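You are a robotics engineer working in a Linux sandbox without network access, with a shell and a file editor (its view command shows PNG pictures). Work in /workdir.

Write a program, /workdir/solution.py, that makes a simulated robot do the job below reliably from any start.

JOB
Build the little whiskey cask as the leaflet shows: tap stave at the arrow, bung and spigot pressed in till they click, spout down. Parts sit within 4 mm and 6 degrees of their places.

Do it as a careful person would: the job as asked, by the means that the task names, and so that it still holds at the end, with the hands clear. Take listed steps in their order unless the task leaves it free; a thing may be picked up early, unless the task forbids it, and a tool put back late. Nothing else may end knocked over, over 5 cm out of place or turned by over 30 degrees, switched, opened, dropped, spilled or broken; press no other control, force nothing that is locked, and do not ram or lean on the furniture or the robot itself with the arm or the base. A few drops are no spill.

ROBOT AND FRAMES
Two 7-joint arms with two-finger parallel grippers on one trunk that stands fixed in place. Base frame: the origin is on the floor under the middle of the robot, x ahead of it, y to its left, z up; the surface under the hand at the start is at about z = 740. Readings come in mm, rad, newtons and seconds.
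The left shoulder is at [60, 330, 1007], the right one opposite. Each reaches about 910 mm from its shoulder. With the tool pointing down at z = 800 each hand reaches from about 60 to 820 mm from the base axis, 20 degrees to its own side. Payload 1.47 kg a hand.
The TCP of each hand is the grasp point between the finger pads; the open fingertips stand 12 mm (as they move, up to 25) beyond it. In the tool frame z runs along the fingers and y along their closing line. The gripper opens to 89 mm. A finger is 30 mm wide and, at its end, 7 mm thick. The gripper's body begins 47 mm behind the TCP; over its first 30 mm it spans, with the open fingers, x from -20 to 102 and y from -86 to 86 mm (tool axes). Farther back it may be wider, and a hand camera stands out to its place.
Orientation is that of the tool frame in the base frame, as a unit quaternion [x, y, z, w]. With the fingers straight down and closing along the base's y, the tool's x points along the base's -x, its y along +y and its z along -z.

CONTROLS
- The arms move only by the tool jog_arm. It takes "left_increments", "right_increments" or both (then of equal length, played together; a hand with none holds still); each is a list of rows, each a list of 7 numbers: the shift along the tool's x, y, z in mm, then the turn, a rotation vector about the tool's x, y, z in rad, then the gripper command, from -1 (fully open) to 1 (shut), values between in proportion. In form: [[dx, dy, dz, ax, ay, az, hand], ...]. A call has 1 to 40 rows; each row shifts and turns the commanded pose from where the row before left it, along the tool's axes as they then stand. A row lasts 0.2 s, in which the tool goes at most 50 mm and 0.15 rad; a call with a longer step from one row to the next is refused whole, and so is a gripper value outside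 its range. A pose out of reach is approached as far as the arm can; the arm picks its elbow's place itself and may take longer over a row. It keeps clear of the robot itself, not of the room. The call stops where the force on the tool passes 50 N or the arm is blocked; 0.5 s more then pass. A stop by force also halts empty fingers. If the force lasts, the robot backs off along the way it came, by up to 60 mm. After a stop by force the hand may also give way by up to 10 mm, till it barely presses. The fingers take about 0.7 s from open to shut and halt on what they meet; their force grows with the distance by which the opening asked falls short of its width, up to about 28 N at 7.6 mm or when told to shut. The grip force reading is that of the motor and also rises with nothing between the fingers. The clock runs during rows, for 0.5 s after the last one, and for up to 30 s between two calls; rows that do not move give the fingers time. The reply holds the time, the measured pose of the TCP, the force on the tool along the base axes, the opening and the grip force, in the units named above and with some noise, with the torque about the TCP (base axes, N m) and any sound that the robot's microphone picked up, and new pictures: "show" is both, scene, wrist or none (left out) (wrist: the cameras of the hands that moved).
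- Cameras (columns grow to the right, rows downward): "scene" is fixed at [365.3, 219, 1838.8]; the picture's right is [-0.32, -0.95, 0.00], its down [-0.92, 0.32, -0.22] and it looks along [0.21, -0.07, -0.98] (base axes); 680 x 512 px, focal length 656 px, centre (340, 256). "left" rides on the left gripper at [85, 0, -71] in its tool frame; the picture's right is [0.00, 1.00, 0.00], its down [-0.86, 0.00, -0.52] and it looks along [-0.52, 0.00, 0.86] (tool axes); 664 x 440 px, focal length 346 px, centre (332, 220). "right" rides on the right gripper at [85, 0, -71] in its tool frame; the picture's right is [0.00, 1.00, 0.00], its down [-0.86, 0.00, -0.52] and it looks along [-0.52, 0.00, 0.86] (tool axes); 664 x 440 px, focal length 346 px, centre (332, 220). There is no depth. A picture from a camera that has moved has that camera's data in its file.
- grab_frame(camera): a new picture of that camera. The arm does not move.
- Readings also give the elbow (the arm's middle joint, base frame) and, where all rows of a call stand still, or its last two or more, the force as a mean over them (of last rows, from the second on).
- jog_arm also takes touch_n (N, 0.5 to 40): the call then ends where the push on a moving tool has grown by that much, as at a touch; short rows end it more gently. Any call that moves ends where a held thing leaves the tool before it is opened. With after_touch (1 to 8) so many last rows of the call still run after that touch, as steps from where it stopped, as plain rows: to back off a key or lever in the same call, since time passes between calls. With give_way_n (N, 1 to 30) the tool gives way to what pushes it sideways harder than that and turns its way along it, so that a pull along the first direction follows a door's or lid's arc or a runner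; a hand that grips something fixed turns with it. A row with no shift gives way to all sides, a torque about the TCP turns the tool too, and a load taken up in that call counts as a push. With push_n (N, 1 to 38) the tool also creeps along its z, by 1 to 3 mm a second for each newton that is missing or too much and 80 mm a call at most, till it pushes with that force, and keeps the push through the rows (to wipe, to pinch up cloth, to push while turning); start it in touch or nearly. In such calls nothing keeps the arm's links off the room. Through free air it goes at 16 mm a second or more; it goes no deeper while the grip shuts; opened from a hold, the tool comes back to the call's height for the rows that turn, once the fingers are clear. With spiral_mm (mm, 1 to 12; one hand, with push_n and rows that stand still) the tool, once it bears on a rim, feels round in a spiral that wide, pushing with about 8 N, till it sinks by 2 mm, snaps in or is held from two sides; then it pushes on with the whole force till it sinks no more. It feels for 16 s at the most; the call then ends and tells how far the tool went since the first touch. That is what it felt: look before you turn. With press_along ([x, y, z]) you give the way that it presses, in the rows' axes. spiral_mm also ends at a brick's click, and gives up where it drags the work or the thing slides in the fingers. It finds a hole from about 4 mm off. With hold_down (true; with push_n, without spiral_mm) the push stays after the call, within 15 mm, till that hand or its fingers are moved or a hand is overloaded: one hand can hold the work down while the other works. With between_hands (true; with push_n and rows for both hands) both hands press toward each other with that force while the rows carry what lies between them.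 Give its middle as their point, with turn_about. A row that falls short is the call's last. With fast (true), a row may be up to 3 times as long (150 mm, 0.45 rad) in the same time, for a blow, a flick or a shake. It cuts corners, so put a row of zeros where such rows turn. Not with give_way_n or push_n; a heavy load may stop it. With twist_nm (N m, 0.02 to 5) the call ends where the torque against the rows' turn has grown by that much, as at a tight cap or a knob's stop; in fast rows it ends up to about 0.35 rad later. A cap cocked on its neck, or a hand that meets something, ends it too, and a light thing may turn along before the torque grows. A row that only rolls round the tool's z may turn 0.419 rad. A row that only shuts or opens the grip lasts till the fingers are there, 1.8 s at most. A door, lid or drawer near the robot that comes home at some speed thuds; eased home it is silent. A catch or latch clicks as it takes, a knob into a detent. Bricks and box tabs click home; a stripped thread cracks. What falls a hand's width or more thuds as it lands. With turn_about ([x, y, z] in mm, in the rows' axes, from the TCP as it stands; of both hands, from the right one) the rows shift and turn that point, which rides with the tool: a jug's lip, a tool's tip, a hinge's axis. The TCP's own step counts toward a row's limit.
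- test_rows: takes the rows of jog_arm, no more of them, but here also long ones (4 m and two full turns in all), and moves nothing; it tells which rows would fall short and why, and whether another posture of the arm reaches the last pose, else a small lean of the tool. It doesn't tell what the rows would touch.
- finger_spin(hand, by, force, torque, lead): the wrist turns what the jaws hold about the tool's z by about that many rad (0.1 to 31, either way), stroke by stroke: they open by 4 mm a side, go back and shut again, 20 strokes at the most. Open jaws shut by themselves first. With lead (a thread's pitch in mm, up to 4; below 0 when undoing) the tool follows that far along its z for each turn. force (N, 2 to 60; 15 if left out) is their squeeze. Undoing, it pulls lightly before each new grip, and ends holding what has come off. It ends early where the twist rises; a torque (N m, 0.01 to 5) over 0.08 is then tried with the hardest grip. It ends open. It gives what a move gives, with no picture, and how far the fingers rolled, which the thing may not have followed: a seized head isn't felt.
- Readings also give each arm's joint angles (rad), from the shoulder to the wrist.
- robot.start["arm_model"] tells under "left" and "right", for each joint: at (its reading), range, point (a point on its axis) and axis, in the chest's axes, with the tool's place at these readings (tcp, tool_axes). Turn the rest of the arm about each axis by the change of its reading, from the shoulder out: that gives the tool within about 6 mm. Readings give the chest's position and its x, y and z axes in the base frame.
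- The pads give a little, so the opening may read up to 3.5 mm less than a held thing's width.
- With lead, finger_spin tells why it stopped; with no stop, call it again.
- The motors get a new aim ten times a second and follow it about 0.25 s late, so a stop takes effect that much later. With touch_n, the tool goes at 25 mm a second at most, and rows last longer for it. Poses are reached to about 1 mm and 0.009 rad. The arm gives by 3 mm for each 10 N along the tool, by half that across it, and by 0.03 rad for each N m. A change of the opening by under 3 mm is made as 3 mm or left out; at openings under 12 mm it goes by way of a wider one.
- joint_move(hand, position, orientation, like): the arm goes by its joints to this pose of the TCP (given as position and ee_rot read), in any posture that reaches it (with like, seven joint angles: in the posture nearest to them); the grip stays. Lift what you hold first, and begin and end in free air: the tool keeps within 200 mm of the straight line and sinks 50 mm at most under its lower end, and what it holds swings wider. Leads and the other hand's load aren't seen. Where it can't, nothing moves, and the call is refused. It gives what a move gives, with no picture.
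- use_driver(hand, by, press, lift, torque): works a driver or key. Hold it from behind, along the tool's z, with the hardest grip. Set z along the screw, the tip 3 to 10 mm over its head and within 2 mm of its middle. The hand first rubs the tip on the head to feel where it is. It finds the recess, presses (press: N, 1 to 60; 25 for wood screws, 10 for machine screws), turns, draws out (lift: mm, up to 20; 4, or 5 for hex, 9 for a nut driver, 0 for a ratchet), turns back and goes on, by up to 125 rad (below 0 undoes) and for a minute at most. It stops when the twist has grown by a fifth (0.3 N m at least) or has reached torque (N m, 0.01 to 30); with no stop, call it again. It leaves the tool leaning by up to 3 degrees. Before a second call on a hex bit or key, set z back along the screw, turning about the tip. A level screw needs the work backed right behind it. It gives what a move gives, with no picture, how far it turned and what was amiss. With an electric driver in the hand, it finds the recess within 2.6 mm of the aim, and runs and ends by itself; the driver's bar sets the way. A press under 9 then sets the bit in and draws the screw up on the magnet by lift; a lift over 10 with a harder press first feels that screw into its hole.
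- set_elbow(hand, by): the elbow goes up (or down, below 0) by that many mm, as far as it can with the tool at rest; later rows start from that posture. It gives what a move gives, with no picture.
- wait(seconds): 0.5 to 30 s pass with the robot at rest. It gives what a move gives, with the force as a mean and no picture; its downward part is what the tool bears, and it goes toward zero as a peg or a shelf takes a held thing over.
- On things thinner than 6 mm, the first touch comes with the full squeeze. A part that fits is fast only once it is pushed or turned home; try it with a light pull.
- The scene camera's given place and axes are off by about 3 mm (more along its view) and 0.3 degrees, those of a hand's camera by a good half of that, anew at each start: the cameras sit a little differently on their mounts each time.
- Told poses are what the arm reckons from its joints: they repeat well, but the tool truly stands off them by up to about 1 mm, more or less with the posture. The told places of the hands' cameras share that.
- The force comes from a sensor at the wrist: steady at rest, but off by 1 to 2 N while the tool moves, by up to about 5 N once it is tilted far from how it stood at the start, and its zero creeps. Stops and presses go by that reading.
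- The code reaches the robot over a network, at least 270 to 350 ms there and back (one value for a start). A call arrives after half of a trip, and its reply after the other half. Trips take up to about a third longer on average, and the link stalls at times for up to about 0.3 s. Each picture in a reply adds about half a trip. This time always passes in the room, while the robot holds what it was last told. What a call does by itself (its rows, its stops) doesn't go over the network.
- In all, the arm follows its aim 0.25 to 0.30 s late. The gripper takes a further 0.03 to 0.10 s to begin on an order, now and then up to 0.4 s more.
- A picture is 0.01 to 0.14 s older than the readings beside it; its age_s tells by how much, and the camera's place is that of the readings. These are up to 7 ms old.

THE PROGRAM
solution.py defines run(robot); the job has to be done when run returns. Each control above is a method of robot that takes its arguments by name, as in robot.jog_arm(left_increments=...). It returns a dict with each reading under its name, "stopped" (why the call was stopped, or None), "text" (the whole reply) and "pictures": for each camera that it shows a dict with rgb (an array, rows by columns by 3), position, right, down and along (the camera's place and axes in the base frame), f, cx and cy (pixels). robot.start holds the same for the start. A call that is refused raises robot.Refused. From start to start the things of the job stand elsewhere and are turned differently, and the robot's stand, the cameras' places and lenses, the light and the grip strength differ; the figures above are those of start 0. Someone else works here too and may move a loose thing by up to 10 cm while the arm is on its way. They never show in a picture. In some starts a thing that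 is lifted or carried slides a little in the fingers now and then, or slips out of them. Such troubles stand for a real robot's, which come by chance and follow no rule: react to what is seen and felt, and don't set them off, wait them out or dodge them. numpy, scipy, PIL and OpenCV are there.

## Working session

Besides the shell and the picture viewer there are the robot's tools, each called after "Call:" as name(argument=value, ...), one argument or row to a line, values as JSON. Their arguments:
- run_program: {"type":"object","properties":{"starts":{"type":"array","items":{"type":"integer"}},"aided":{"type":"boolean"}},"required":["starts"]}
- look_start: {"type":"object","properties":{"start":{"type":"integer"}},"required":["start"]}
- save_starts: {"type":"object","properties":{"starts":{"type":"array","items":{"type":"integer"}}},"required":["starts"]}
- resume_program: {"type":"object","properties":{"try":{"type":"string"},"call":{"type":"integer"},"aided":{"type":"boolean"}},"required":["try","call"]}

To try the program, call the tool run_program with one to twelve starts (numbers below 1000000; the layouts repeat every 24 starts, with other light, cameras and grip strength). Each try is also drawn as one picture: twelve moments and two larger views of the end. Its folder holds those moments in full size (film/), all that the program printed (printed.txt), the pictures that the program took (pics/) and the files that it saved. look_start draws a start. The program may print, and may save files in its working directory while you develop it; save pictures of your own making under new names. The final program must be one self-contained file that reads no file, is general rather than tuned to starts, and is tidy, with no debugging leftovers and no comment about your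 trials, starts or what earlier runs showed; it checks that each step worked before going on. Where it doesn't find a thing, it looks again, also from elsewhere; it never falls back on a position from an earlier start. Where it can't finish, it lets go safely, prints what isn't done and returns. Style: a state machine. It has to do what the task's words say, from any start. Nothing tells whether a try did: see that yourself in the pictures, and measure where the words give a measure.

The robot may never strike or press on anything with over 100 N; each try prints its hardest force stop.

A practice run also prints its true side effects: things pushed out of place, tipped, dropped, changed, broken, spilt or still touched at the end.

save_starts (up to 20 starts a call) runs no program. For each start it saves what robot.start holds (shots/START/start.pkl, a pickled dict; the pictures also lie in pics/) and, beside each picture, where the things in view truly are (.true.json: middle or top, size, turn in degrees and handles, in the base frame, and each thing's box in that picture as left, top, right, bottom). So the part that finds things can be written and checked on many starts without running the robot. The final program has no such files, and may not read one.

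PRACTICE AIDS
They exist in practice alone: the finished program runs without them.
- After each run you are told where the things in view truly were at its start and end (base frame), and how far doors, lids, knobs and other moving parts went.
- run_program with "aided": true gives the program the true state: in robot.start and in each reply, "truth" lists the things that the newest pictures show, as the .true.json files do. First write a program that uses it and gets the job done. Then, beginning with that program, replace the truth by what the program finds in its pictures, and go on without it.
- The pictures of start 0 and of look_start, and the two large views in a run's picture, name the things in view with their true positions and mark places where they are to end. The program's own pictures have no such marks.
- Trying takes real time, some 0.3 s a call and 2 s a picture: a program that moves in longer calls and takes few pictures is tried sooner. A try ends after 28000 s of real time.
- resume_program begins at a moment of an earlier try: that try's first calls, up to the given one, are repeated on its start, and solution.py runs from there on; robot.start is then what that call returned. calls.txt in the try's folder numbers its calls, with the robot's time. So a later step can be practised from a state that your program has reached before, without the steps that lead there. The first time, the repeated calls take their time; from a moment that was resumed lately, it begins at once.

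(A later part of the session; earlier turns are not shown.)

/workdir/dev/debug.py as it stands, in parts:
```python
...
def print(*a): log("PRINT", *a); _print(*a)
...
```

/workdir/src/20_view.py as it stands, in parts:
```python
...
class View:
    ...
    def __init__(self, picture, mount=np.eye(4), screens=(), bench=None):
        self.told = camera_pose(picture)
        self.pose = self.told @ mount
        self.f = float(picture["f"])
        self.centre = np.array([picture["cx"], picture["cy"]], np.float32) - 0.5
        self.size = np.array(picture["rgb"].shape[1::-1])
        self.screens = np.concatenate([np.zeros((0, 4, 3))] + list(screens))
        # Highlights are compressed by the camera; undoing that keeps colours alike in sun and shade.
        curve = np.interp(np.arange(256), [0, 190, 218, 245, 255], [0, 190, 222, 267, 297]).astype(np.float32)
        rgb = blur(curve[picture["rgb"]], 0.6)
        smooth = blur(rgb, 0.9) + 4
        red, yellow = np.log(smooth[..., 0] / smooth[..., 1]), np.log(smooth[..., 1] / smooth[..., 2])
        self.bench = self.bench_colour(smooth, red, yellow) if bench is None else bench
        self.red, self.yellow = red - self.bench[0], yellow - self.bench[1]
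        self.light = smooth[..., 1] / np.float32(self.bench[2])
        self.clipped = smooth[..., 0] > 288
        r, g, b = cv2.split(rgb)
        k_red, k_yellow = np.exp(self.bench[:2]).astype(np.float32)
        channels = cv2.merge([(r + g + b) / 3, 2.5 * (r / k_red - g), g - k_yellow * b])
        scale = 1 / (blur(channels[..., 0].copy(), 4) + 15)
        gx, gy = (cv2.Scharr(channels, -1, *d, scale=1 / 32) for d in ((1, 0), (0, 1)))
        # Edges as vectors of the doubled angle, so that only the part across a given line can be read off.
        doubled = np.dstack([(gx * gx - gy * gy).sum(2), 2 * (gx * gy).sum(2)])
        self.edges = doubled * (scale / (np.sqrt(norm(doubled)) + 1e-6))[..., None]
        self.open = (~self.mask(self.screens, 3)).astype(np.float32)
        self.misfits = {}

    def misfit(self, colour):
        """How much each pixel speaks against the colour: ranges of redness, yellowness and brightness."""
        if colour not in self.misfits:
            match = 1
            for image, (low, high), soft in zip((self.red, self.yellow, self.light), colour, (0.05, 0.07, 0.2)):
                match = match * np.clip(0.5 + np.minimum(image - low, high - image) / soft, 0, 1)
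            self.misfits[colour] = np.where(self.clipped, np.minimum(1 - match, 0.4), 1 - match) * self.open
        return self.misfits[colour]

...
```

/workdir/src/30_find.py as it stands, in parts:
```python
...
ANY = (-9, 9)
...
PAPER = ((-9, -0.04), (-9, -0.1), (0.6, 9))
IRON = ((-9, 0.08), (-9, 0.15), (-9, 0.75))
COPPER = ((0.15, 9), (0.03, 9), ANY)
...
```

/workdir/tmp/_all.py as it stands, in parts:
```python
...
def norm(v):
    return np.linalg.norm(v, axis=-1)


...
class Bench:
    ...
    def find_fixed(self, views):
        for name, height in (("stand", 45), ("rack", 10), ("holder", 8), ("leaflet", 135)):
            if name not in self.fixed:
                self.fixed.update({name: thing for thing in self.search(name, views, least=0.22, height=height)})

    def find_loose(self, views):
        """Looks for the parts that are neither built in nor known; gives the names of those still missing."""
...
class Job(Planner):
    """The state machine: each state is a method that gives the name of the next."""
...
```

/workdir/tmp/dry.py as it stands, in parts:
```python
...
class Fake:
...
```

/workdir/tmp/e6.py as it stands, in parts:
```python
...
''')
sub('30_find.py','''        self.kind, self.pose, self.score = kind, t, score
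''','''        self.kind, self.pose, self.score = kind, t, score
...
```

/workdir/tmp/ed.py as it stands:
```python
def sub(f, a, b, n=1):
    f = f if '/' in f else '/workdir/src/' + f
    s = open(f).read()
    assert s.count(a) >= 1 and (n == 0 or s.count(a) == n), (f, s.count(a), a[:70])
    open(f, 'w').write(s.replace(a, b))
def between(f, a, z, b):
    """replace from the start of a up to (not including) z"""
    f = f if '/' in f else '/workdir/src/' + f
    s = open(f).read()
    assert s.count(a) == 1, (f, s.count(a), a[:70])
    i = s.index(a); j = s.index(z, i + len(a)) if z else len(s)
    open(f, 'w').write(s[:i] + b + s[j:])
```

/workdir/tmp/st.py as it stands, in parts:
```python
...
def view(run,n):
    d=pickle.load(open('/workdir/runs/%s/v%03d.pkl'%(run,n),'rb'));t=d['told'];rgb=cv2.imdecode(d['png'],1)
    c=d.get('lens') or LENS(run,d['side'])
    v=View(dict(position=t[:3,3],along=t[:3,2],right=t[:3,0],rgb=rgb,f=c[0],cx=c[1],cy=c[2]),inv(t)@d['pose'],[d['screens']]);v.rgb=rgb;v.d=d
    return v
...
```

View /workdir/tmp/a.png

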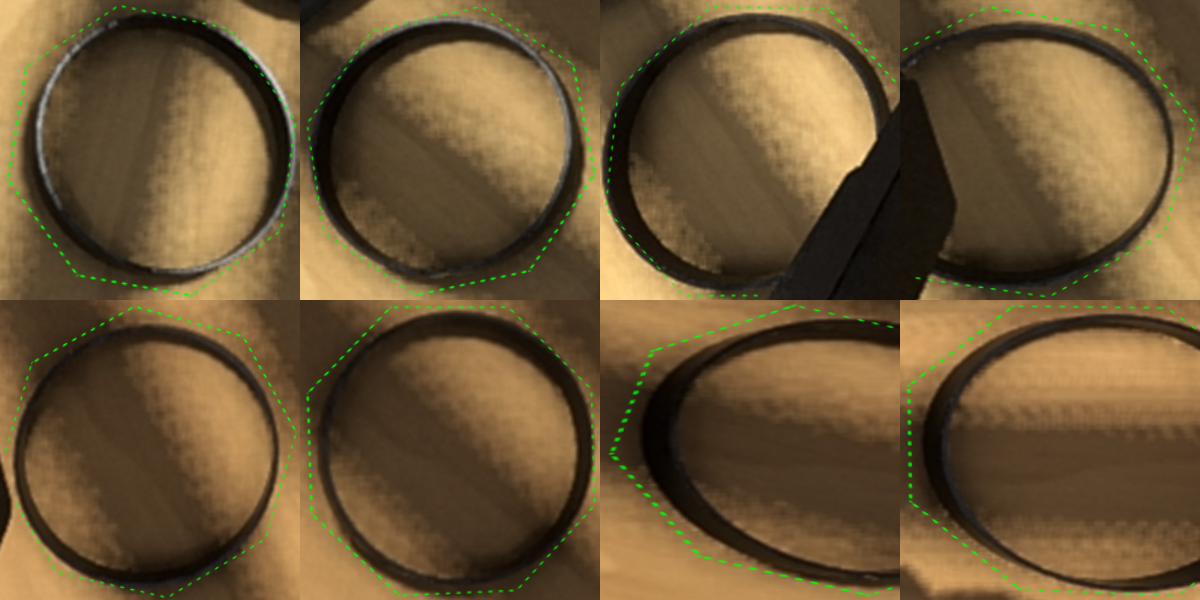

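```bash
cd /workdir; python3 - <<'E'
import sys; sys.path.insert(0,'tmp')
from ed import *
sub('20_view.py','''        self.clipped = smooth''','''        self.contrast = self.light / cv2.morphologyEx(self.light, cv2.MORPH_CLOSE, np.ones((17, 17), np.uint8))
        self.clipped = smooth''')
sub('20_view.py','''        """How much each pixel speaks against the colour: ranges of redness, yellowness and brightness."""''','''        """How much each pixel speaks against the colour: ranges of redness, yellowness, brightness and local contrast."""''')
sub('20_view.py','''zip((self.red, self.yellow, self.light), colour, (0.05, 0.07, 0.2))''','''zip((self.red, self.yellow, self.light, self.contrast), colour, (0.05, 0.07, 0.2, 0.15))''')
sub('30_find.py','IRON = ((-9, 0.08), (-9, 0.15), (-9, 0.75))','IRON = ((-9, 0.08), (-9, 0.15), ANY, (-9, 0.8))')
E
cd tmp; cat > sv.py <<'E'
"""first surveys of runs: what is found, against the layout's truth"""
from st import *
def first(run):
    ns=sorted(int(os.path.basename(f)[1:-4]) for f in glob.glob('/workdir/runs/%s/v*.pkl'%run))[:11];return [view(run,n) for n in ns]
TN={'head':'cask head','spigot':'brass spigot','stand':'cask stand'}
def test(run):
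    lay=int(run.split('start')[1])%24;vs=first(run);r=Fake();j=Job(r);t0=time.time()
    j.find_fixed(vs);miss=j.find_loose(vs);s=''
    for th in j.things:
        n=th.kind.name
        if n in('rack','holder','leaflet'): s+=' %s%.0f'%(n[:2],th.score*100);continue
        T=tr(lay,'oak stave')+tr(lay,'tap stave') if th.kind.family=='stave' else tr(lay,TN.get(n,n))
        e=min([norm(th.middle-t['centre']) for t in T],default=-1)
        s+=' %s%.0f%s'%('' if n=='oak stave' else n[:2],th.score*100,'' if e<6 else '(OFF%.0f)'%e)
    print(run[:3],run[9:],s,miss or '','%.0fs'%(time.time()-t0),flush=True)
if __name__=='__main__':
    for run in sys.argv[1:]: test(os.path.basename(run))
E
ls -d ../runs/01[3-9]* ../runs/02* | while read r; do n=$(ls $r/v0[0-2]*.pkl 2>/dev/null | wc -l); [ $n -ge 11 ] && echo $r; done | awk -F'start' '!s[$2]++' > svruns.txt; wc -l < svruns.txt; export SEE=1 OMP_NUM_THREADS=1; (python3 sv.py $(sed -n '1~2p' svruns.txt) > o1 2>&1 &  sleep 3; python3 sv.py $(sed -n '2~2p' svruns.txt) > o2 2>&1; wait); cat o1 o2 | sort
```

```text
16
014 216  st62 ra46 ho58 le67 he66 ir61 co66 br70 sp65 bu63 70 65 66 73 74 68 70 ta65  32s
014 225  st60 ra29 ho56 le59 he75 ir67 co69 br75 sp54 bu53 62 52 67(OFF7) ta55 62 ['oak stave', 'oak stave', 'oak stave'] 42s
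014 227  st59 ra44 ho54 le56 he64 co64 br67 sp72 bu59 69 66 64 70 ta67 74 61 68 ['iron hoop'] 32s
014 231  st54 ra56 ho58 le34 he75 ir67 co71 br75 sp59 bu60 66 60 ta69 67 66 64 67 65  33s
019 240  st57 ra45 ho53 le64 he67 ir64 co71 br74 sp47 bu53 64 69 62 56 65 62 ta55 66  32s
019 249  st64 ra41 ho61 le66 he72 ir66 co69 br78 sp59 bu58 ta72 70 67 69 66 65 58 70  32s
019 255  st69 ra53 ho65 le84 he75 ir72 co82 br77 sp69 bu67 67 64 ta62 63 59 62 65 66  32s
019 279  st61 ra49 ho48 le65 he78 ir63 co67 br75 sp59 bu57 66 65 60 ta69 64 62 59 67  32s
020 241  st59 ra31 ho46 le39 he68(OFF6) ir57 co66(OFF7) br67 sp50 bu52 71(OFF6) 65(OFF7) ta63(OFF7) 66 64(OFF7) ['oak stave', 'oak stave', 'oak stave'] 41s
020 242  st59 ra31 ho48 le23 he67 ir62 co71 br67 sp56 bu49 69 ta60 63 61 68 60 59 57  32s
020 243  st60 ra44 ho62 le75 he72 ir62 co73 br69 sp60 bu63 70 ta70 63 74 65 70 65 63  29s
020 244  st58 ra46 ho57 le49 he74 ir71 co76 br73 sp59 bu55 68 66 68 66 59 69 58 ['oak stave'] 28s
021 264  st69 ra43 ho65 le74 he79 ir66 co78 br81 sp55 bu71 72 ta70 74 71 69 64 71 71  24s
021 265  st53 ra37 ho42 le46 he78 ir68 co67 br76 sp63 bu59 ta71 71 72 67 63 79 76 71  25s
021 273  st64 ra35 ho58 le60 he71 ir57 co75 br71 sp56 bu61 ta71 69 66 70 75 66 73 70  26s
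021 303  st51 ra51 ho47 le63 he76 ir61 co71 br74 sp58 bu58 58 59 52 61 ta59 58 57 51  28s
```

```bash
cd /workdir; wc -l src/*.py; ls runs | tail -12
```

```text
   105 src/00_head.py
   111 src/10_shapes.py
   235 src/20_view.py
   336 src/30_find.py
   230 src/40_arm.py
   267 src/50_move.py
   302 src/60_grasp.py
   275 src/70_bench.py
   177 src/75_plan.py
   396 src/80_job.py
  2434 total
019_start240
019_start249
019_start255
019_start279
020_start241
020_start242
020_start243
020_start244
021_start264
021_start265
021_start273
021_start303
```

```bash
cd /workdir; cat src/50_move.py
```

```text
# ---------------------------------------------------------------- moving an arm

class Trouble(Exception):
    """A step didn't work out; the job goes on by looking again."""


class Arm:
    """One arm: its readings, its camera, what it holds, and its moves."""

    def __init__(self, robot, side, reading):
        self.robot, self.side, self.reading = robot, side, reading
        self.chain = Chain(side, reading)
        self.camera = inv(self.tool) @ camera_pose(reading["pictures"][side])
        self.mount = np.eye(4)  # the camera's true pose in its told frame
        self.post = None  # the same, trued up on the stand, for as long as the arm stays still to watch
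        self.aim, self.landings = self.tool, 2  # the commanded pose, and how many free moves bear it out
        self.trail = []  # the poses that lead back into free air
        self.opening = WIDE
        self.held = None  # a Thing with its pose in the tool's frame
        self.held_width = 0.0
        self.clicked = False
        self.failures = []  # tool poses at which taking hold went wrong
        self.other = None

    @property
    def tool(self):
        return pose(self.reading[self.side + "_position"], Rotation.from_quat(self.reading[self.side + "_ee_rot"]).as_matrix())

    @property
    def q(self):
        return np.array(self.reading[self.side + "_joint angles"], float)

    @property
    def width(self):
        return float(np.clip(self.reading[self.side + "_width"], 0, WIDE))

    @property
    def force(self):
        return np.array(self.reading[self.side + "_force"], float)

    @property
    def holds(self):
        return self.held is not None and self.width > 0.45 * self.held_width - 1

    @property
    def load(self):
        """What it holds, in the base frame."""
        return Thing(self.held.kind, self.tool @ self.held.pose, self.held.score)

    def boxes(self):
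        return np.concatenate([finger_boxes(self.width), body_boxes(self.width)])

    def shuns(self, t):
        """What it costs to try again much as before."""
        return 3.0 * sum(np.dot(apart(t, failed), (1, 60)) < 25 for failed in self.failures)

    def crowded(self, postures):
        """Whether the other arm is in the way of the postures."""
        (mine, radii), (theirs, more) = self.chain.balls(np.array(postures), True), self.other.chain.balls(self.other.q, True)
        return (norm(mine[..., None, :] - theirs) - radii[:, None] - more).min() < 15

    def call(self, control, **arguments):
        try:
            reply = getattr(self.robot, control)(**arguments)
        except self.robot.Refused as refusal:
            raise Trouble(f"{control} was refused: {refusal}")
        self.reading.update({name: value for name, value in reply.items() if name != "pictures"})
        self.clicked |= any(sound in str(reply.get("heard")) for sound in ("click", "snap"))
        self.post = None
        return reply

    def check_hold(self):
        if self.held is not None and not self.holds:
            raise Trouble(f"the {self.held.kind.name} slipped out of the {self.side} hand")

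    def snap(self):
        """A new view from the hand's camera, with both hands and the other arm screened off."""
        picture = self.robot.grab_frame(camera=self.side)["pictures"][self.side]
        tool = camera_pose(picture) @ inv(self.camera)
        self.reading[self.side + "_position"] = tool[:3, 3]
        self.reading[self.side + "_ee_rot"] = Rotation.from_matrix(tool[:3, :3]).as_quat()
        centres, radii = self.other.chain.balls(self.other.q)
        cubes = centres[:, None] + 0.8 * radii[:, None, None] * np.array([[-1], [1]])
        screens = [apply(self.tool, box_quads(self.boxes()[:11])), box_quads(cubes), apply(self.other.tool, box_quads(self.other.boxes()))]
        return View(picture, self.mount if self.post is None else self.post, screens)

    def jog(self, poses, **options):
        """Plays the poses as rows; gives the reason of a stop, or None."""
        grip = float(np.clip(1 - 2 * self.opening / WIDE, -1, 1))
        for first in range(0, len(poses), 40):
            some = poses[first:first + 40]
            steps = [inv(a) @ b for a, b in zip([self.aim] + some, some)]
            rows = [[*step[:3, 3].tolist(), *Rotation.from_matrix(step[:3, :3]).as_rotvec().tolist(), grip] for step in steps]
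            stopped = self.call("jog_arm", **{self.side + "_increments": rows}, **options)["stopped"]
            # Each move lands a little off at random, so the commanded pose is reckoned and only eased toward the reading.
            self.landings = 0 if stopped or "push_n" in options else self.landings + 1
            self.aim = nudged(some[-1], offset(some[-1], self.tool) * max(0.3, 1 / (self.landings + 1)))
            self.check_hold()
            if stopped:
                return stopped
        return None

    def move(self, goal, stride=40.0, exact=False):
        """Straight to the goal through free air."""
        self.trail.append(self.tool)
        stopped = self.jog(line(self.aim, goal, stride))
        for _ in range(2 * exact):
            if not stopped and 0.9 < np.dot(apart(self.tool, goal), (1, 100)) < 15:
                stopped = self.jog([goal])
        if stopped or np.dot(apart(self.tool, goal), (1, 100)) > 15:
            self.aim = self.tool
            raise Trouble(f"the {self.side} hand didn't get there: {stopped or 'out of reach'}")

    def feel(self, goal, touch=5.0, stride=3.0):
        """Slowly toward the goal till something pushes back; gives how much of the way is left."""
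        start = self.tool
        self.trail.append(start)
        self.jog(line(self.aim, goal, stride, 0.03), touch_n=touch)
        return float((goal - self.tool)[:3, 3] @ unit((goal - start)[:3, 3]))

    def press(self, way, force, poses=None, **options):
        """Plays the poses, or stands still, while pushing along a direction with so many newtons."""
        self.jog(poses or [self.aim] * 4, push_n=force, press_along=(way @ self.aim[:3, :3]).tolist(), **options)

    def shove(self, way, most):
        """Pushes ever harder along a direction, by so many mm at the most; gives whether that brought a click."""
        start, rest = self.tool, self.force
        self.trail.append(start)
        for _ in range(32):
            if self.jog([shifted(self.aim, 2 * way)]) or self.clicked:
                break
            if (rest - self.force) @ way > 42 or (self.tool - start)[:3, 3] @ way > most:
                break
        for _ in range(8):
            if (rest - self.force) @ way > 3:
                self.jog([shifted(self.aim, -0.4 * ((rest - self.force) @ way) * way)])
        self.aim = self.tool
        return self.clicked

    def grip(self, opening):
        self.opening = float(np.clip(opening, 0, WIDE))
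        self.jog([self.aim])

    def retreat(self):
        """Back the way it came, into free air."""
        way, self.trail = [self.aim] + self.trail[::-1], []
        self.jog([t for a, b in zip(way, way[1:]) for t in line(a, b, 12)])

    def glides(self, room, goal):
        """The posture in which a straight move to the goal ends, if that move is clear."""
        q, path = self.q, [self.q]
        for t in line(self.tool, goal, 20, 0.1):
            q = self.chain.follow(q, t)
            if q is None or np.abs(q - path[-1]).max() > 0.25:
                return None
            path.append(q)
        return q if self.clear(room, path) else None

    def clear(self, room, path):
        """Whether a row of postures keeps its distance, which may be small only near its ends."""
        width = max(self.width, self.opening)
        first, last = (room.whole(self.chain, q, width, self.held) for q in (path[0], path[-1]))
        return all(room.whole(self.chain, path[k], width, self.held) > min(18, first - 1 + 3 * k, last - 1 + 3 * (len(path) - 1 - k))
                   for k in sorted(range(len(path)), key=lambda k: (k % 4, abs(2 * k - len(path)))))

    def sweep(self, a, b):
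        """Postures on the joints' straight way from a to b."""
        count = int(np.abs(b - a) @ (700, 700, 450, 550, 300, 380, 130) / 45) + 3
        return np.linspace(a, b, count)

    def raised(self, q, by):
        t = self.chain.tool(q)
        inward = unit((self.chain.shoulder - t[:3, 3]) * (1, 1, 0)) * 0.4 * by * (q[3] < 1.3)
        for step in line(t, shifted(t, by * Z + inward), 25):
            q = self.chain.follow(q, step) if q is not None else None
        return q

    def route(self, room, goal):
        """Postures to pass through on a clear way to the goal posture."""
        start, random = self.q, np.random.default_rng(0)
        ends = [[q for q in (end, self.raised(end, 70), self.raised(end, 150)) if q is not None] for end in (start, goal)]
        middle = (ends[0][-1] + ends[1][-1]) / 2
        vias = [middle * (1, 1, 0.5, 1, 0.5, 1, 1) - (0, lift, 0, 0, 0, 0, 0) + random.normal(size=7) * spread
                for lift, spread in [(0.25, 0), (0.5, 0), (0.8, 0)] + [(0.4, 0.35)] * 30]
        vias = [q for q in vias if self.chain.leeway(q) > 0.2]
        known = {}

        def passable(a, b):
            key = a.tobytes() + b.tobytes()
            if key not in known:
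                known[key] = a is b or self.clear(room, self.sweep(a, b))
            return known[key]

        for via in [None] + vias:
            if via is not None and room.whole(self.chain, via, self.opening, self.held) < 20:
                continue
            for a, b in itertools.product(*ends):
                way = [start, a] + ([] if via is None else [via]) + [b, goal]
                if all(passable(*leg) for leg in zip(way, way[1:])):
                    return [q for before, q in zip(way, way[1:]) if q is not before]
        raise Trouble(f"no clear way for the {self.side} arm")

    def swing(self, goal, halvings=4):
        """By the joints to a posture; in halves where the tool would stray far from the straight line, or finds no way."""
        t, path = self.chain.tool(goal), self.chain.links(np.linspace(self.q, goal, 13))[3]
        try:
            if norm(path - np.linspace(path[0], path[-1], 13)).max() > 150 or path[:, 2].min() < path[[0, -1], 2].min() - 35:
                raise Trouble(f"the {self.side} hand would swing too wide")
            stopped = self.call("joint_move", hand=self.side, position=t[:3, 3].tolist(),
                                orientation=Rotation.from_matrix(t[:3, :3]).as_quat().tolist(), like=goal.tolist())["stopped"]
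        except Trouble:
            if not halvings:
                raise
            self.swing((self.q + goal) / 2, halvings - 1)
            return self.swing(goal, halvings - 1)
        self.aim, self.landings = (self.tool, 0) if stopped else (nudged(t, offset(t, self.tool) / 2), 1)
        self.check_hold()
        if stopped:
            raise Trouble(f"the {self.side} arm was stopped: {stopped}")

    def travel(self, room, goal):
        """To a posture, or one much like it, clear of the room."""
        t, self.trail = self.chain.tool(goal), []
        glide = self.glides(room, t) if apart(self.tool, t)[1] < 1.2 else None
        if glide is not None and np.abs(glide - goal).max() < 0.45:
            self.move(t)
            self.trail = []
            if np.abs(self.q - goal).max() < 0.7:
                return
        for q in self.route(room, goal):
            self.swing(q)

    def posture(self, room, t, onward=(), near=0.15):
        """The handiest clear posture for a tool pose from which the onward poses can be reached, and its cost."""
        if self.chain.slack(np.array([t, *onward])).min() < 1:
            return None, np.inf
        postures, costs = self.chain.postures(t)
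        if not len(postures):
            return None, np.inf
        costs = costs + near * np.abs(postures - self.q).max(1)
        k = np.argsort(costs)[:60]
        gaps = room.arm(self.chain, postures[k])
        costs = costs[k] + np.clip(30 - gaps, 0, None) / 15 + 1e3 * (gaps < 8)
        for j in np.argsort(costs)[:9:4]:
            q = postures[k[j]] if costs[j] < 1e3 else None
            for a, b in zip([t, *onward], onward):
                for step in line(a, b, 30):
                    q = self.chain.follow(q, step) if q is not None else None
                if q is not None and room.arm(self.chain, q) < 8:
                    q = None
            if q is not None:
                return postures[k[j]], costs[j]
        return None, np.inf

    def viewpoint(self, room, hiders, target, eyes):
        """The handiest clear posture that has the camera look at the target from one of the eyes (place, cost)."""
        best, least = None, np.inf
        for eye, extra in sorted(eyes, key=lambda option: option[1]):
            if extra < least and hiders.sight(eye, target):
                for roll in np.arange(12) * np.pi / 6:
                    t = pose(eye, frame(target - eye, np.cross(Z, target - eye) + 1e-3 * Y) @ about(2, roll)) @ inv(CAMERA)
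                    q, cost = self.posture(room, t, near=0.5)
                    if cost + extra < least and room.whole(self.chain, q, self.opening, self.held) > 15:
                        best, least = q, cost + extra
        return best
```

```bash
cd /workdir; cat src/80_job.py
```

```text
# ---------------------------------------------------------------- the job

SURVEY_SHIFTS = [(0, 0), (-45, 40), (35, -45), (-40, -45), (30, 50)]


class Job(Planner):
    """The state machine: each state is a method that gives the name of the next."""

    def __init__(self, robot):
        super().__init__(robot)
        self.hand, self.thing, self.plan, self.action = self.left, None, None, None
        self.surveys, self.calibrated = 0, False
        self.moves = self.troubles = 0  # since the last part went in
        self.home = set()  # the steps whose parts are pressed in

    def step(self, state):
        try:
            return getattr(self, state)()
        except Trouble as trouble:
            print(f"{state}: {trouble}")
            self.troubles += 1
            return "recover" if self.troubles < 9 else "give_up"

    def onward(self):
        if any(step in self.built and step not in self.home for step in (BUNG_STEP, SPIGOT_STEP)):
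            return "press_home"
        return "inspect" if self.due is None else "choose"

    def build_in(self, step, thing):
        self.built[step] = thing
        self.moves = self.troubles = 0
        return self.onward()

    # ------------------------------------------------------------ finding and taking

    def survey(self):
        """Looks over the whole bench, each time from other places."""
        shift = SURVEY_SHIFTS[self.surveys % len(SURVEY_SHIFTS)]
        self.surveys += 1
        views = {arm: self.sweep(arm, shift) for arm in (self.right, self.left)}
        both = views[self.left] + views[self.right]
        self.forget_moved(both)
        self.find_fixed(both)
        if "stand" not in self.fixed or "leaflet" not in self.fixed:
            raise Trouble("the stand or the leaflet isn't in sight")
        self.find_loose(both)
        self.set_bounds()
        if not self.calibrated:
            self.move_stand(self.set_up_camera(self.left, views[self.left]))
            self.set_up_camera(self.right, views[self.right])
            self.calibrated = True
            for thing in self.things:
                if thing is not self.fixed["stand"]:
                    self.refit(thing, views[self.left if thing.middle[1] > 0 else self.right], 0.2)
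        for thing, step in itertools.product(list(self.loose), range(len(STEPS))):
            if STEPS[step] == thing.kind.name and step not in self.built and (self.misplaced(step, thing) < (4, 0.1)).all():
                self.loose.remove(thing)
                self.built[step] = thing
        return self.onward()

    def choose(self):
        self.moves += 1
        if self.moves > 20:
            return "give_up"
        move = self.next_move()
        if move is None:
            raise Trouble(f"no {STEPS[self.due]} can be taken")
        self.hand, self.thing, self.plan, self.action = move
        return "approach"

    def approach(self):
        """Looks at the thing from the side and from over it, and plans anew on what shows."""
        arm, thing = self.hand, self.thing
        if arm.crowded([self.action.posture]):
            self.park(arm.other)
        views = [v for v in [self.side_view(arm, thing, [(self.action.above @ CAMERA)[:3, 3]])] if v]
        for look in range(3):
            self.go(arm, self.action.posture, [self.action.poses[0], self.action.poses[-1]])
            views.append(arm.snap())
            if not self.refit(thing, views):
                self.loose.remove(thing)
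                raise Trouble(f"the {thing.kind.name} isn't where it was")
            for other in [*self.loose, *self.fixed.values()] * (look == 0):
                if other not in (thing, self.fixed["stand"]) and norm(other.middle - thing.middle) < 190 and not self.recheck(other, views):
                    raise Trouble(f"the {other.kind.name} isn't where it was")
            self.action = self.plan()
            if self.action is None:
                return "choose"
            if np.dot(apart(arm.tool, self.action.above), (1, 100)) < 25:
                break
        else:
            self.go(arm, self.action.posture, [self.action.poses[0], self.action.poses[-1]])
        return "take" if isinstance(self.action, Grasp) else "slide"

    def take(self):
        arm, thing, grasp = self.hand, self.thing, self.action
        tool, free, lifted = grasp.poses
        arm.failures.append(tool)
        arm.opening = grasp.opening
        arm.move(grasp.above, stride=10)
        arm.grip(grasp.opening)
        arm.move(backed(tool, 36), stride=20, exact=True)
        if arm.feel(tool, stride=5) > 2.5:
            raise Trouble(f"the fingers met something on the way to the {thing.kind.name}")
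        arm.grip(0)
        if not -4.5 < arm.width - grasp.width < 2.5:
            arm.grip(grasp.opening)
            raise Trouble(f"the {thing.kind.name} isn't between the fingers as it should be")
        self.loose.remove(thing)
        arm.held, arm.held_width = Thing(thing.kind, inv(squared(thing.kind, grasp.pose))), grasp.width
        arm.trail = [lifted]
        stopped = arm.jog(line(arm.aim, free, 7) + line(free, lifted, 25))
        if stopped:
            arm.held = None
            arm.grip(grasp.opening)
            arm.trail = [backed(arm.tool, 60)]
            raise Trouble(f"the {thing.kind.name} doesn't lift: {stopped}")
        arm.failures.pop()
        return "set_" + thing.kind.family if grasp.final else "set_down"

    def slide(self):
        """Presses two fingertips on the thing and draws it along."""
        arm, thing, slide = self.hand, self.thing, self.action
        arm.opening = SPAN - 7
        arm.move(slide.above, stride=10)
        arm.grip(SPAN - 7)
        arm.move(shifted(slide.poses[0], 9 * Z), stride=15, exact=True)
        arm.failures.append(slide.poses[0])
        if not 0.5 < arm.feel(shifted(slide.poses[0], -7 * Z), touch=3, stride=1.5) < 13:
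            raise Trouble(f"the fingertips don't meet the {thing.kind.name} as they should")
        first = arm.aim
        arm.press(-Z, 5, [t @ inv(slide.poses[0]) @ first for t in slide.poses[1:]])
        thing.pose = shifted(arm.tool @ inv(first) @ thing.pose, 0)
        arm.trail = [shifted(backed(arm.tool, 45), 35 * Z), shifted(arm.tool, 12 * Z)]
        arm.retreat()
        views = [arm.snap()]
        views += [v for v in [self.side_view(arm, thing, [views[0].eye])] if v]
        if not self.refit(thing, views):
            self.loose.remove(thing)
            raise Trouble(f"the {thing.kind.name} didn't slide as it should")
        return "choose"

    # ------------------------------------------------------------ setting parts in

    def both_views(self):
        return [self.hand.other.snap(), self.hand.snap()]

    def carry(self, ways):
        """Brings the load to the start of the best of the ways, under the other hand's eye; gives that way's poses."""
        arm, tool = self.hand, inv(self.hand.held.pose)
        if arm.other.post is not None:
            self.watch(arm.other)
        stand = self.stand
        _, q, poses = self.best_way(arm, self.room(arm, alone=True), tool, arm.held_width, ways(tool))
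        if q is None:
            raise Trouble(f"there is no way on with the {arm.held.kind.name} as it is held")
        self.go(arm, q, [t @ tool for t in poses[1:]])
        if arm.other.post is None:
            self.watch(arm.other)
        if self.stand is not stand:
            raise Trouble("the stand has moved")
        return poses

    def sighted(self, shape, t, views, shown, slack=(2, 2, 1, 1e-3, 1e-3, 0.01)):
        """The motion that takes a shape from its pose to where the views show it, if they do."""
        seen, share, total = fit(shape, t, views, slack, screens=self.screens(*shown))
        return seen @ inv(t) if share > 0.3 and total > 15 else SAME

    def hold_at(self, t, stride=20.0):
        self.hand.move(t @ inv(self.hand.held.pose), stride, exact=True)

    def feel_to(self, t, touch=5.0, stride=3.0):
        return self.hand.feel(t @ inv(self.hand.held.pose), touch, stride)

    def work_in(self, t, enough, width=3):
        """Feels the load toward a pose; where it catches more than enough short of that, feels round for the way in."""
        arm, way = self.hand, unit((t - self.hand.load.pose)[:3, 3])
        if self.feel_to(t, touch=5, stride=2) > enough:
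            arm.press(way, 9, spiral_mm=width)
        if (t - arm.load.pose)[:3, 3] @ way > enough:
            raise Trouble(f"the {arm.held.kind.name} doesn't go in")

    def poke(self, arm, point, way):
        """Sets the shut fingertips of an empty hand against a point of the cask; gives the tool's pose for that point."""
        arm.grip(0)
        q, tool = self.plan_poke(arm, point, way, alone=not arm.other.held)
        if arm.other.held:
            arm.travel(self.room(arm), q)
        else:
            self.go(arm, q, [tool])
        arm.move(shifted(tool, -9 * way), stride=10, exact=True)
        if not 0.5 < arm.feel(shifted(tool, 9 * way), touch=3, stride=1.5) < 17:
            raise Trouble(f"the {arm.side} fingertips don't meet the cask as they should")
        return tool

    def hold_cask(self, arm):
        self.poke(arm, apply(self.built[BUNG_STEP].pose, 15 * Z), -Z)
        for force in (12, 22, 32):
            arm.press(-Z, force, hold_down=True)

    def let_go(self, play, back=50):
        """Opens the fingers by play and draws the hand back; gives the thing as it was left."""
        arm, thing = self.hand, self.hand.load
        arm.held = None
        arm.grip(arm.held_width + play)
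        arm.trail = [backed(arm.aim, back)]
        arm.retreat()
        return thing

    def set_down(self):
        """Sets the load on the bench, to be taken anew."""
        arm = self.hand
        goal = self.carry(lambda tool: self.ways_down(arm, arm.load))[-1]
        for height in (8, 3):
            self.check_load(arm, self.both_views())
            self.hold_at(shifted(goal, height * Z))
        self.feel_to(shifted(goal, -0.8 * Z), touch=3, stride=1)
        thing = self.let_go(20 if arm.held.kind.size > 100 else 10)
        thing.laid = thing.tilt > 1
        self.loose.append(thing)
        if not self.refit(thing, self.both_views()):
            self.loose.remove(thing)
            raise Trouble(f"the {thing.kind.name} didn't stay as it was set down")
        return "choose"

    def set_stave(self):
        """Down beside its neighbours, in toward the middle just over the rim, and down into the groove."""
        arm, step = self.hand, self.due
        start, low, slot = self.carry(functools.partial(self.ways_in, step))
        self.check_load(arm, self.both_views())
        self.hold_at(start)
        if self.feel_to(low, stride=5) > 3:
            raise Trouble("the stave met something on its way down")
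        views = self.both_views()
        self.check_load(arm, views)
        slot = self.sighted(STAND, self.stand, views[1:], [self.fixed["stand"]]) @ slot
        self.hold_at(slot @ pose((0, 5, 21)), stride=3)
        self.feel_to(slot @ pose((0, 0.5, 20.5)), touch=6, stride=1.5)
        self.work_in(slot @ pose(-1.2 * Z), 4, width=2)
        return self.confirm(step, self.let_go(10), (5, 0.09))

    def confirm(self, step, thing, limits=(3.5, 0.09)):
        """Checks by eye that the part sits in its place."""
        self.built[step] = thing
        if not self.refit(thing, self.both_views(), 0.3) or (self.misplaced(step, thing) > limits).any():
            del self.built[step]
            raise Trouble(f"the {thing.kind.name} isn't in its place")
        if step < BUNG_STEP or step in self.home:
            thing.pose = self.place(step)
        return self.build_in(step, thing)

    def centre_over(self, end, height, shape, t, shown):
        """Brings the load to a height over its end pose, going by how both cameras see it and its target."""
        for _ in range(2):
            views = self.both_views()
            self.check_load(self.hand, views)
            goal = self.sighted(shape, t, views, shown) @ end
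            self.hold_at(shifted(goal, height * Z), stride=10)
        return goal

    def set_hoop(self):
        """Level and centred over the staves; from there it slides down to its ledge."""
        step, staves = self.due, [self.built[k] for k in range(8)]
        end = self.carry(functools.partial(self.ways_in, step))[-1]
        end = self.centre_over(end, 7, CASK, self.stand, staves)
        if self.feel_to(end, touch=3, stride=1.5) > 3:
            raise Trouble("the hoop doesn't go over the staves")
        hoop = self.let_go(16)
        hoop.pose = self.place(step)
        return self.confirm(step, hoop)

    def set_head(self):
        staves = [self.built[k] for k in range(8)]
        end = self.carry(functools.partial(self.ways_in, HEAD_STEP))[-1]
        end = self.centre_over(end, 14, CASK, self.stand, staves)
        self.work_in(shifted(end, -1.5 * Z), 4.5)
        return self.confirm(HEAD_STEP, self.let_go(16))

    def set_bung(self):
        """Stands the bung in the head's hole; it is pressed home afterwards."""
        head = self.built[HEAD_STEP]
        end = self.carry(functools.partial(self.ways_in, BUNG_STEP))[-1]
        rise = (end - self.place(BUNG_STEP))[2, 3]
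        end = pose(apply(head.pose, (HEAD_TOP + rise) * Z), end[:3, :3])
        end = self.centre_over(end, 19 - rise, HEAD, head.pose, [head])
        self.hand.clicked = False
        self.work_in(end, 9.5 - rise)
        self.home |= {BUNG_STEP} if self.hand.clicked else set()
        return self.confirm(BUNG_STEP, self.let_go(12), (10, 0.2))

    def set_spigot(self):
        """Pushes the spigot into the tap stave's boss, while the other hand holds the cask down."""
        arm = self.hand
        end = self.carry(functools.partial(self.ways_in, SPIGOT_STEP))[-1]
        for _ in range(2):
            views = self.both_views()
            self.check_load(arm, views)
            goal = self.sighted(TAP_STAVE, self.place(0), views, [self.built[0]]) @ end
            self.hold_at(goal @ pose(-22 * X), stride=10)
        arm.clicked = False
        self.work_in(goal, 12)
        self.hold_cask(arm.other)
        self.home |= {SPIGOT_STEP} if arm.shove(goal[:3, 0], 16) else set()
        spigot = self.let_go(10)
        arm.other.retreat()
        self.watch(arm.other)
        return self.confirm(SPIGOT_STEP, spigot, (13, 0.2))

    def press_home(self):
        """Pushes the bung or the spigot with the fingertips till it clicks."""
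        step = min({BUNG_STEP, SPIGOT_STEP} - self.home)
        arm, part = self.hand, self.built[step]
        if self.troubles:
            self.inspect_part(step)
        point, way = (15 * Z, -Z) if step == BUNG_STEP else (-27 * X, self.place(step)[:3, 0])
        arm.clicked = False
        tool = self.poke(arm, apply(part.pose, point), way)
        if step == SPIGOT_STEP:
            self.hold_cask(arm.other)
        clicked = arm.shove(way, 16)
        part.pose = shifted(part.pose, way * (way @ (arm.tool - tool)[:3, 3]))
        arm.retreat()
        arm.other.retreat()
        if not clicked and (self.troubles < 2 or self.misplaced(step, part)[0] > 3):
            raise Trouble(f"the {part.kind.name} doesn't click")
        self.home.add(step)
        return self.build_in(step, Thing(part.kind, self.place(step)))

    def close_views(self, arm, thing):
        views = []
        for _ in range(2):
            views += [v for v in [self.side_view(arm, thing, [v.eye for v in views])] if v]
        return views

    def inspect_part(self, step):
        part = self.built[step]
        if not self.refit(part, self.close_views(self.hand, part), 0.3) or self.misplaced(step, part)[0] > 16:
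            del self.built[step]
            raise Trouble(f"the {part.kind.name} is no longer in its hole")

    def inspect(self):
        """Looks the finished cask over from both sides, and takes the hands away."""
        views = []
        for arm in (self.right, self.left):
            self.park(arm.other)
            self.watch(arm)
            views.append(arm.snap())
        self.park(self.left)
        doubtful = [part.kind.name for part in self.built.values() if not self.recheck(part, views)]
        print("The cask is built." if not doubtful else "The cask is built, but these don't show clearly: " + ", ".join(doubtful))
        return "done"

    # ------------------------------------------------------------ when something goes wrong

    def recover(self):
        """Back into free air; then once more with what is held, or on with a new look at the bench."""
        for arm in (self.left, self.right):
            arm.held = arm.held if arm.holds else None
            arm.retreat()
        if not self.hand.held:
            return "survey"
        if self.troubles < 3 and self.action.final:
            return "set_" + self.hand.held.kind.family
        return "set_down" if self.troubles % 2 else "unload"

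    def unload(self):
        """Lowers the load on a free spot till it touches, however it is held, and lets go."""
        arm = self.hand
        room = self.room(arm, alone=True)
        for place, _, _ in sorted(self.free_spots(arm, arm.load), key=lambda spot: -min(spot[2], 90)):
            for spin in SPINS:
                tool = pose(np.r_[place, TABLE + arm.held.kind.size + 45], spin[:3, :3] @ frame(-Z, X))
                low = shifted(tool, -(arm.held.kind.size + 18) * Z)
                q, _ = arm.posture(room, tool, [low])
                if q is not None and room.body(low, WIDE) > 8:
                    self.go(arm, q, [low])
                    arm.feel(low, touch=3, stride=5)
                    self.let_go(20)
                    return "survey"
        raise Trouble(f"there is no place to put the {arm.held.kind.name}")

    def give_up(self):
        for way_out_of_it in (self.recover, lambda: self.hand.held and self.unload(), lambda: self.park(self.hand)):
            try:
                way_out_of_it()
            except Trouble as trouble:
                print(trouble)
        left = [name for step, name in enumerate(STEPS) if step not in self.built or step >= BUNG_STEP and step not in self.home]
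        print("Not done:", ", ".join(left) or "the last check")
        return "done"


def run(robot):
    job, state = Job(robot), "survey"
    while state != "done":
        state = job.step(state)
```

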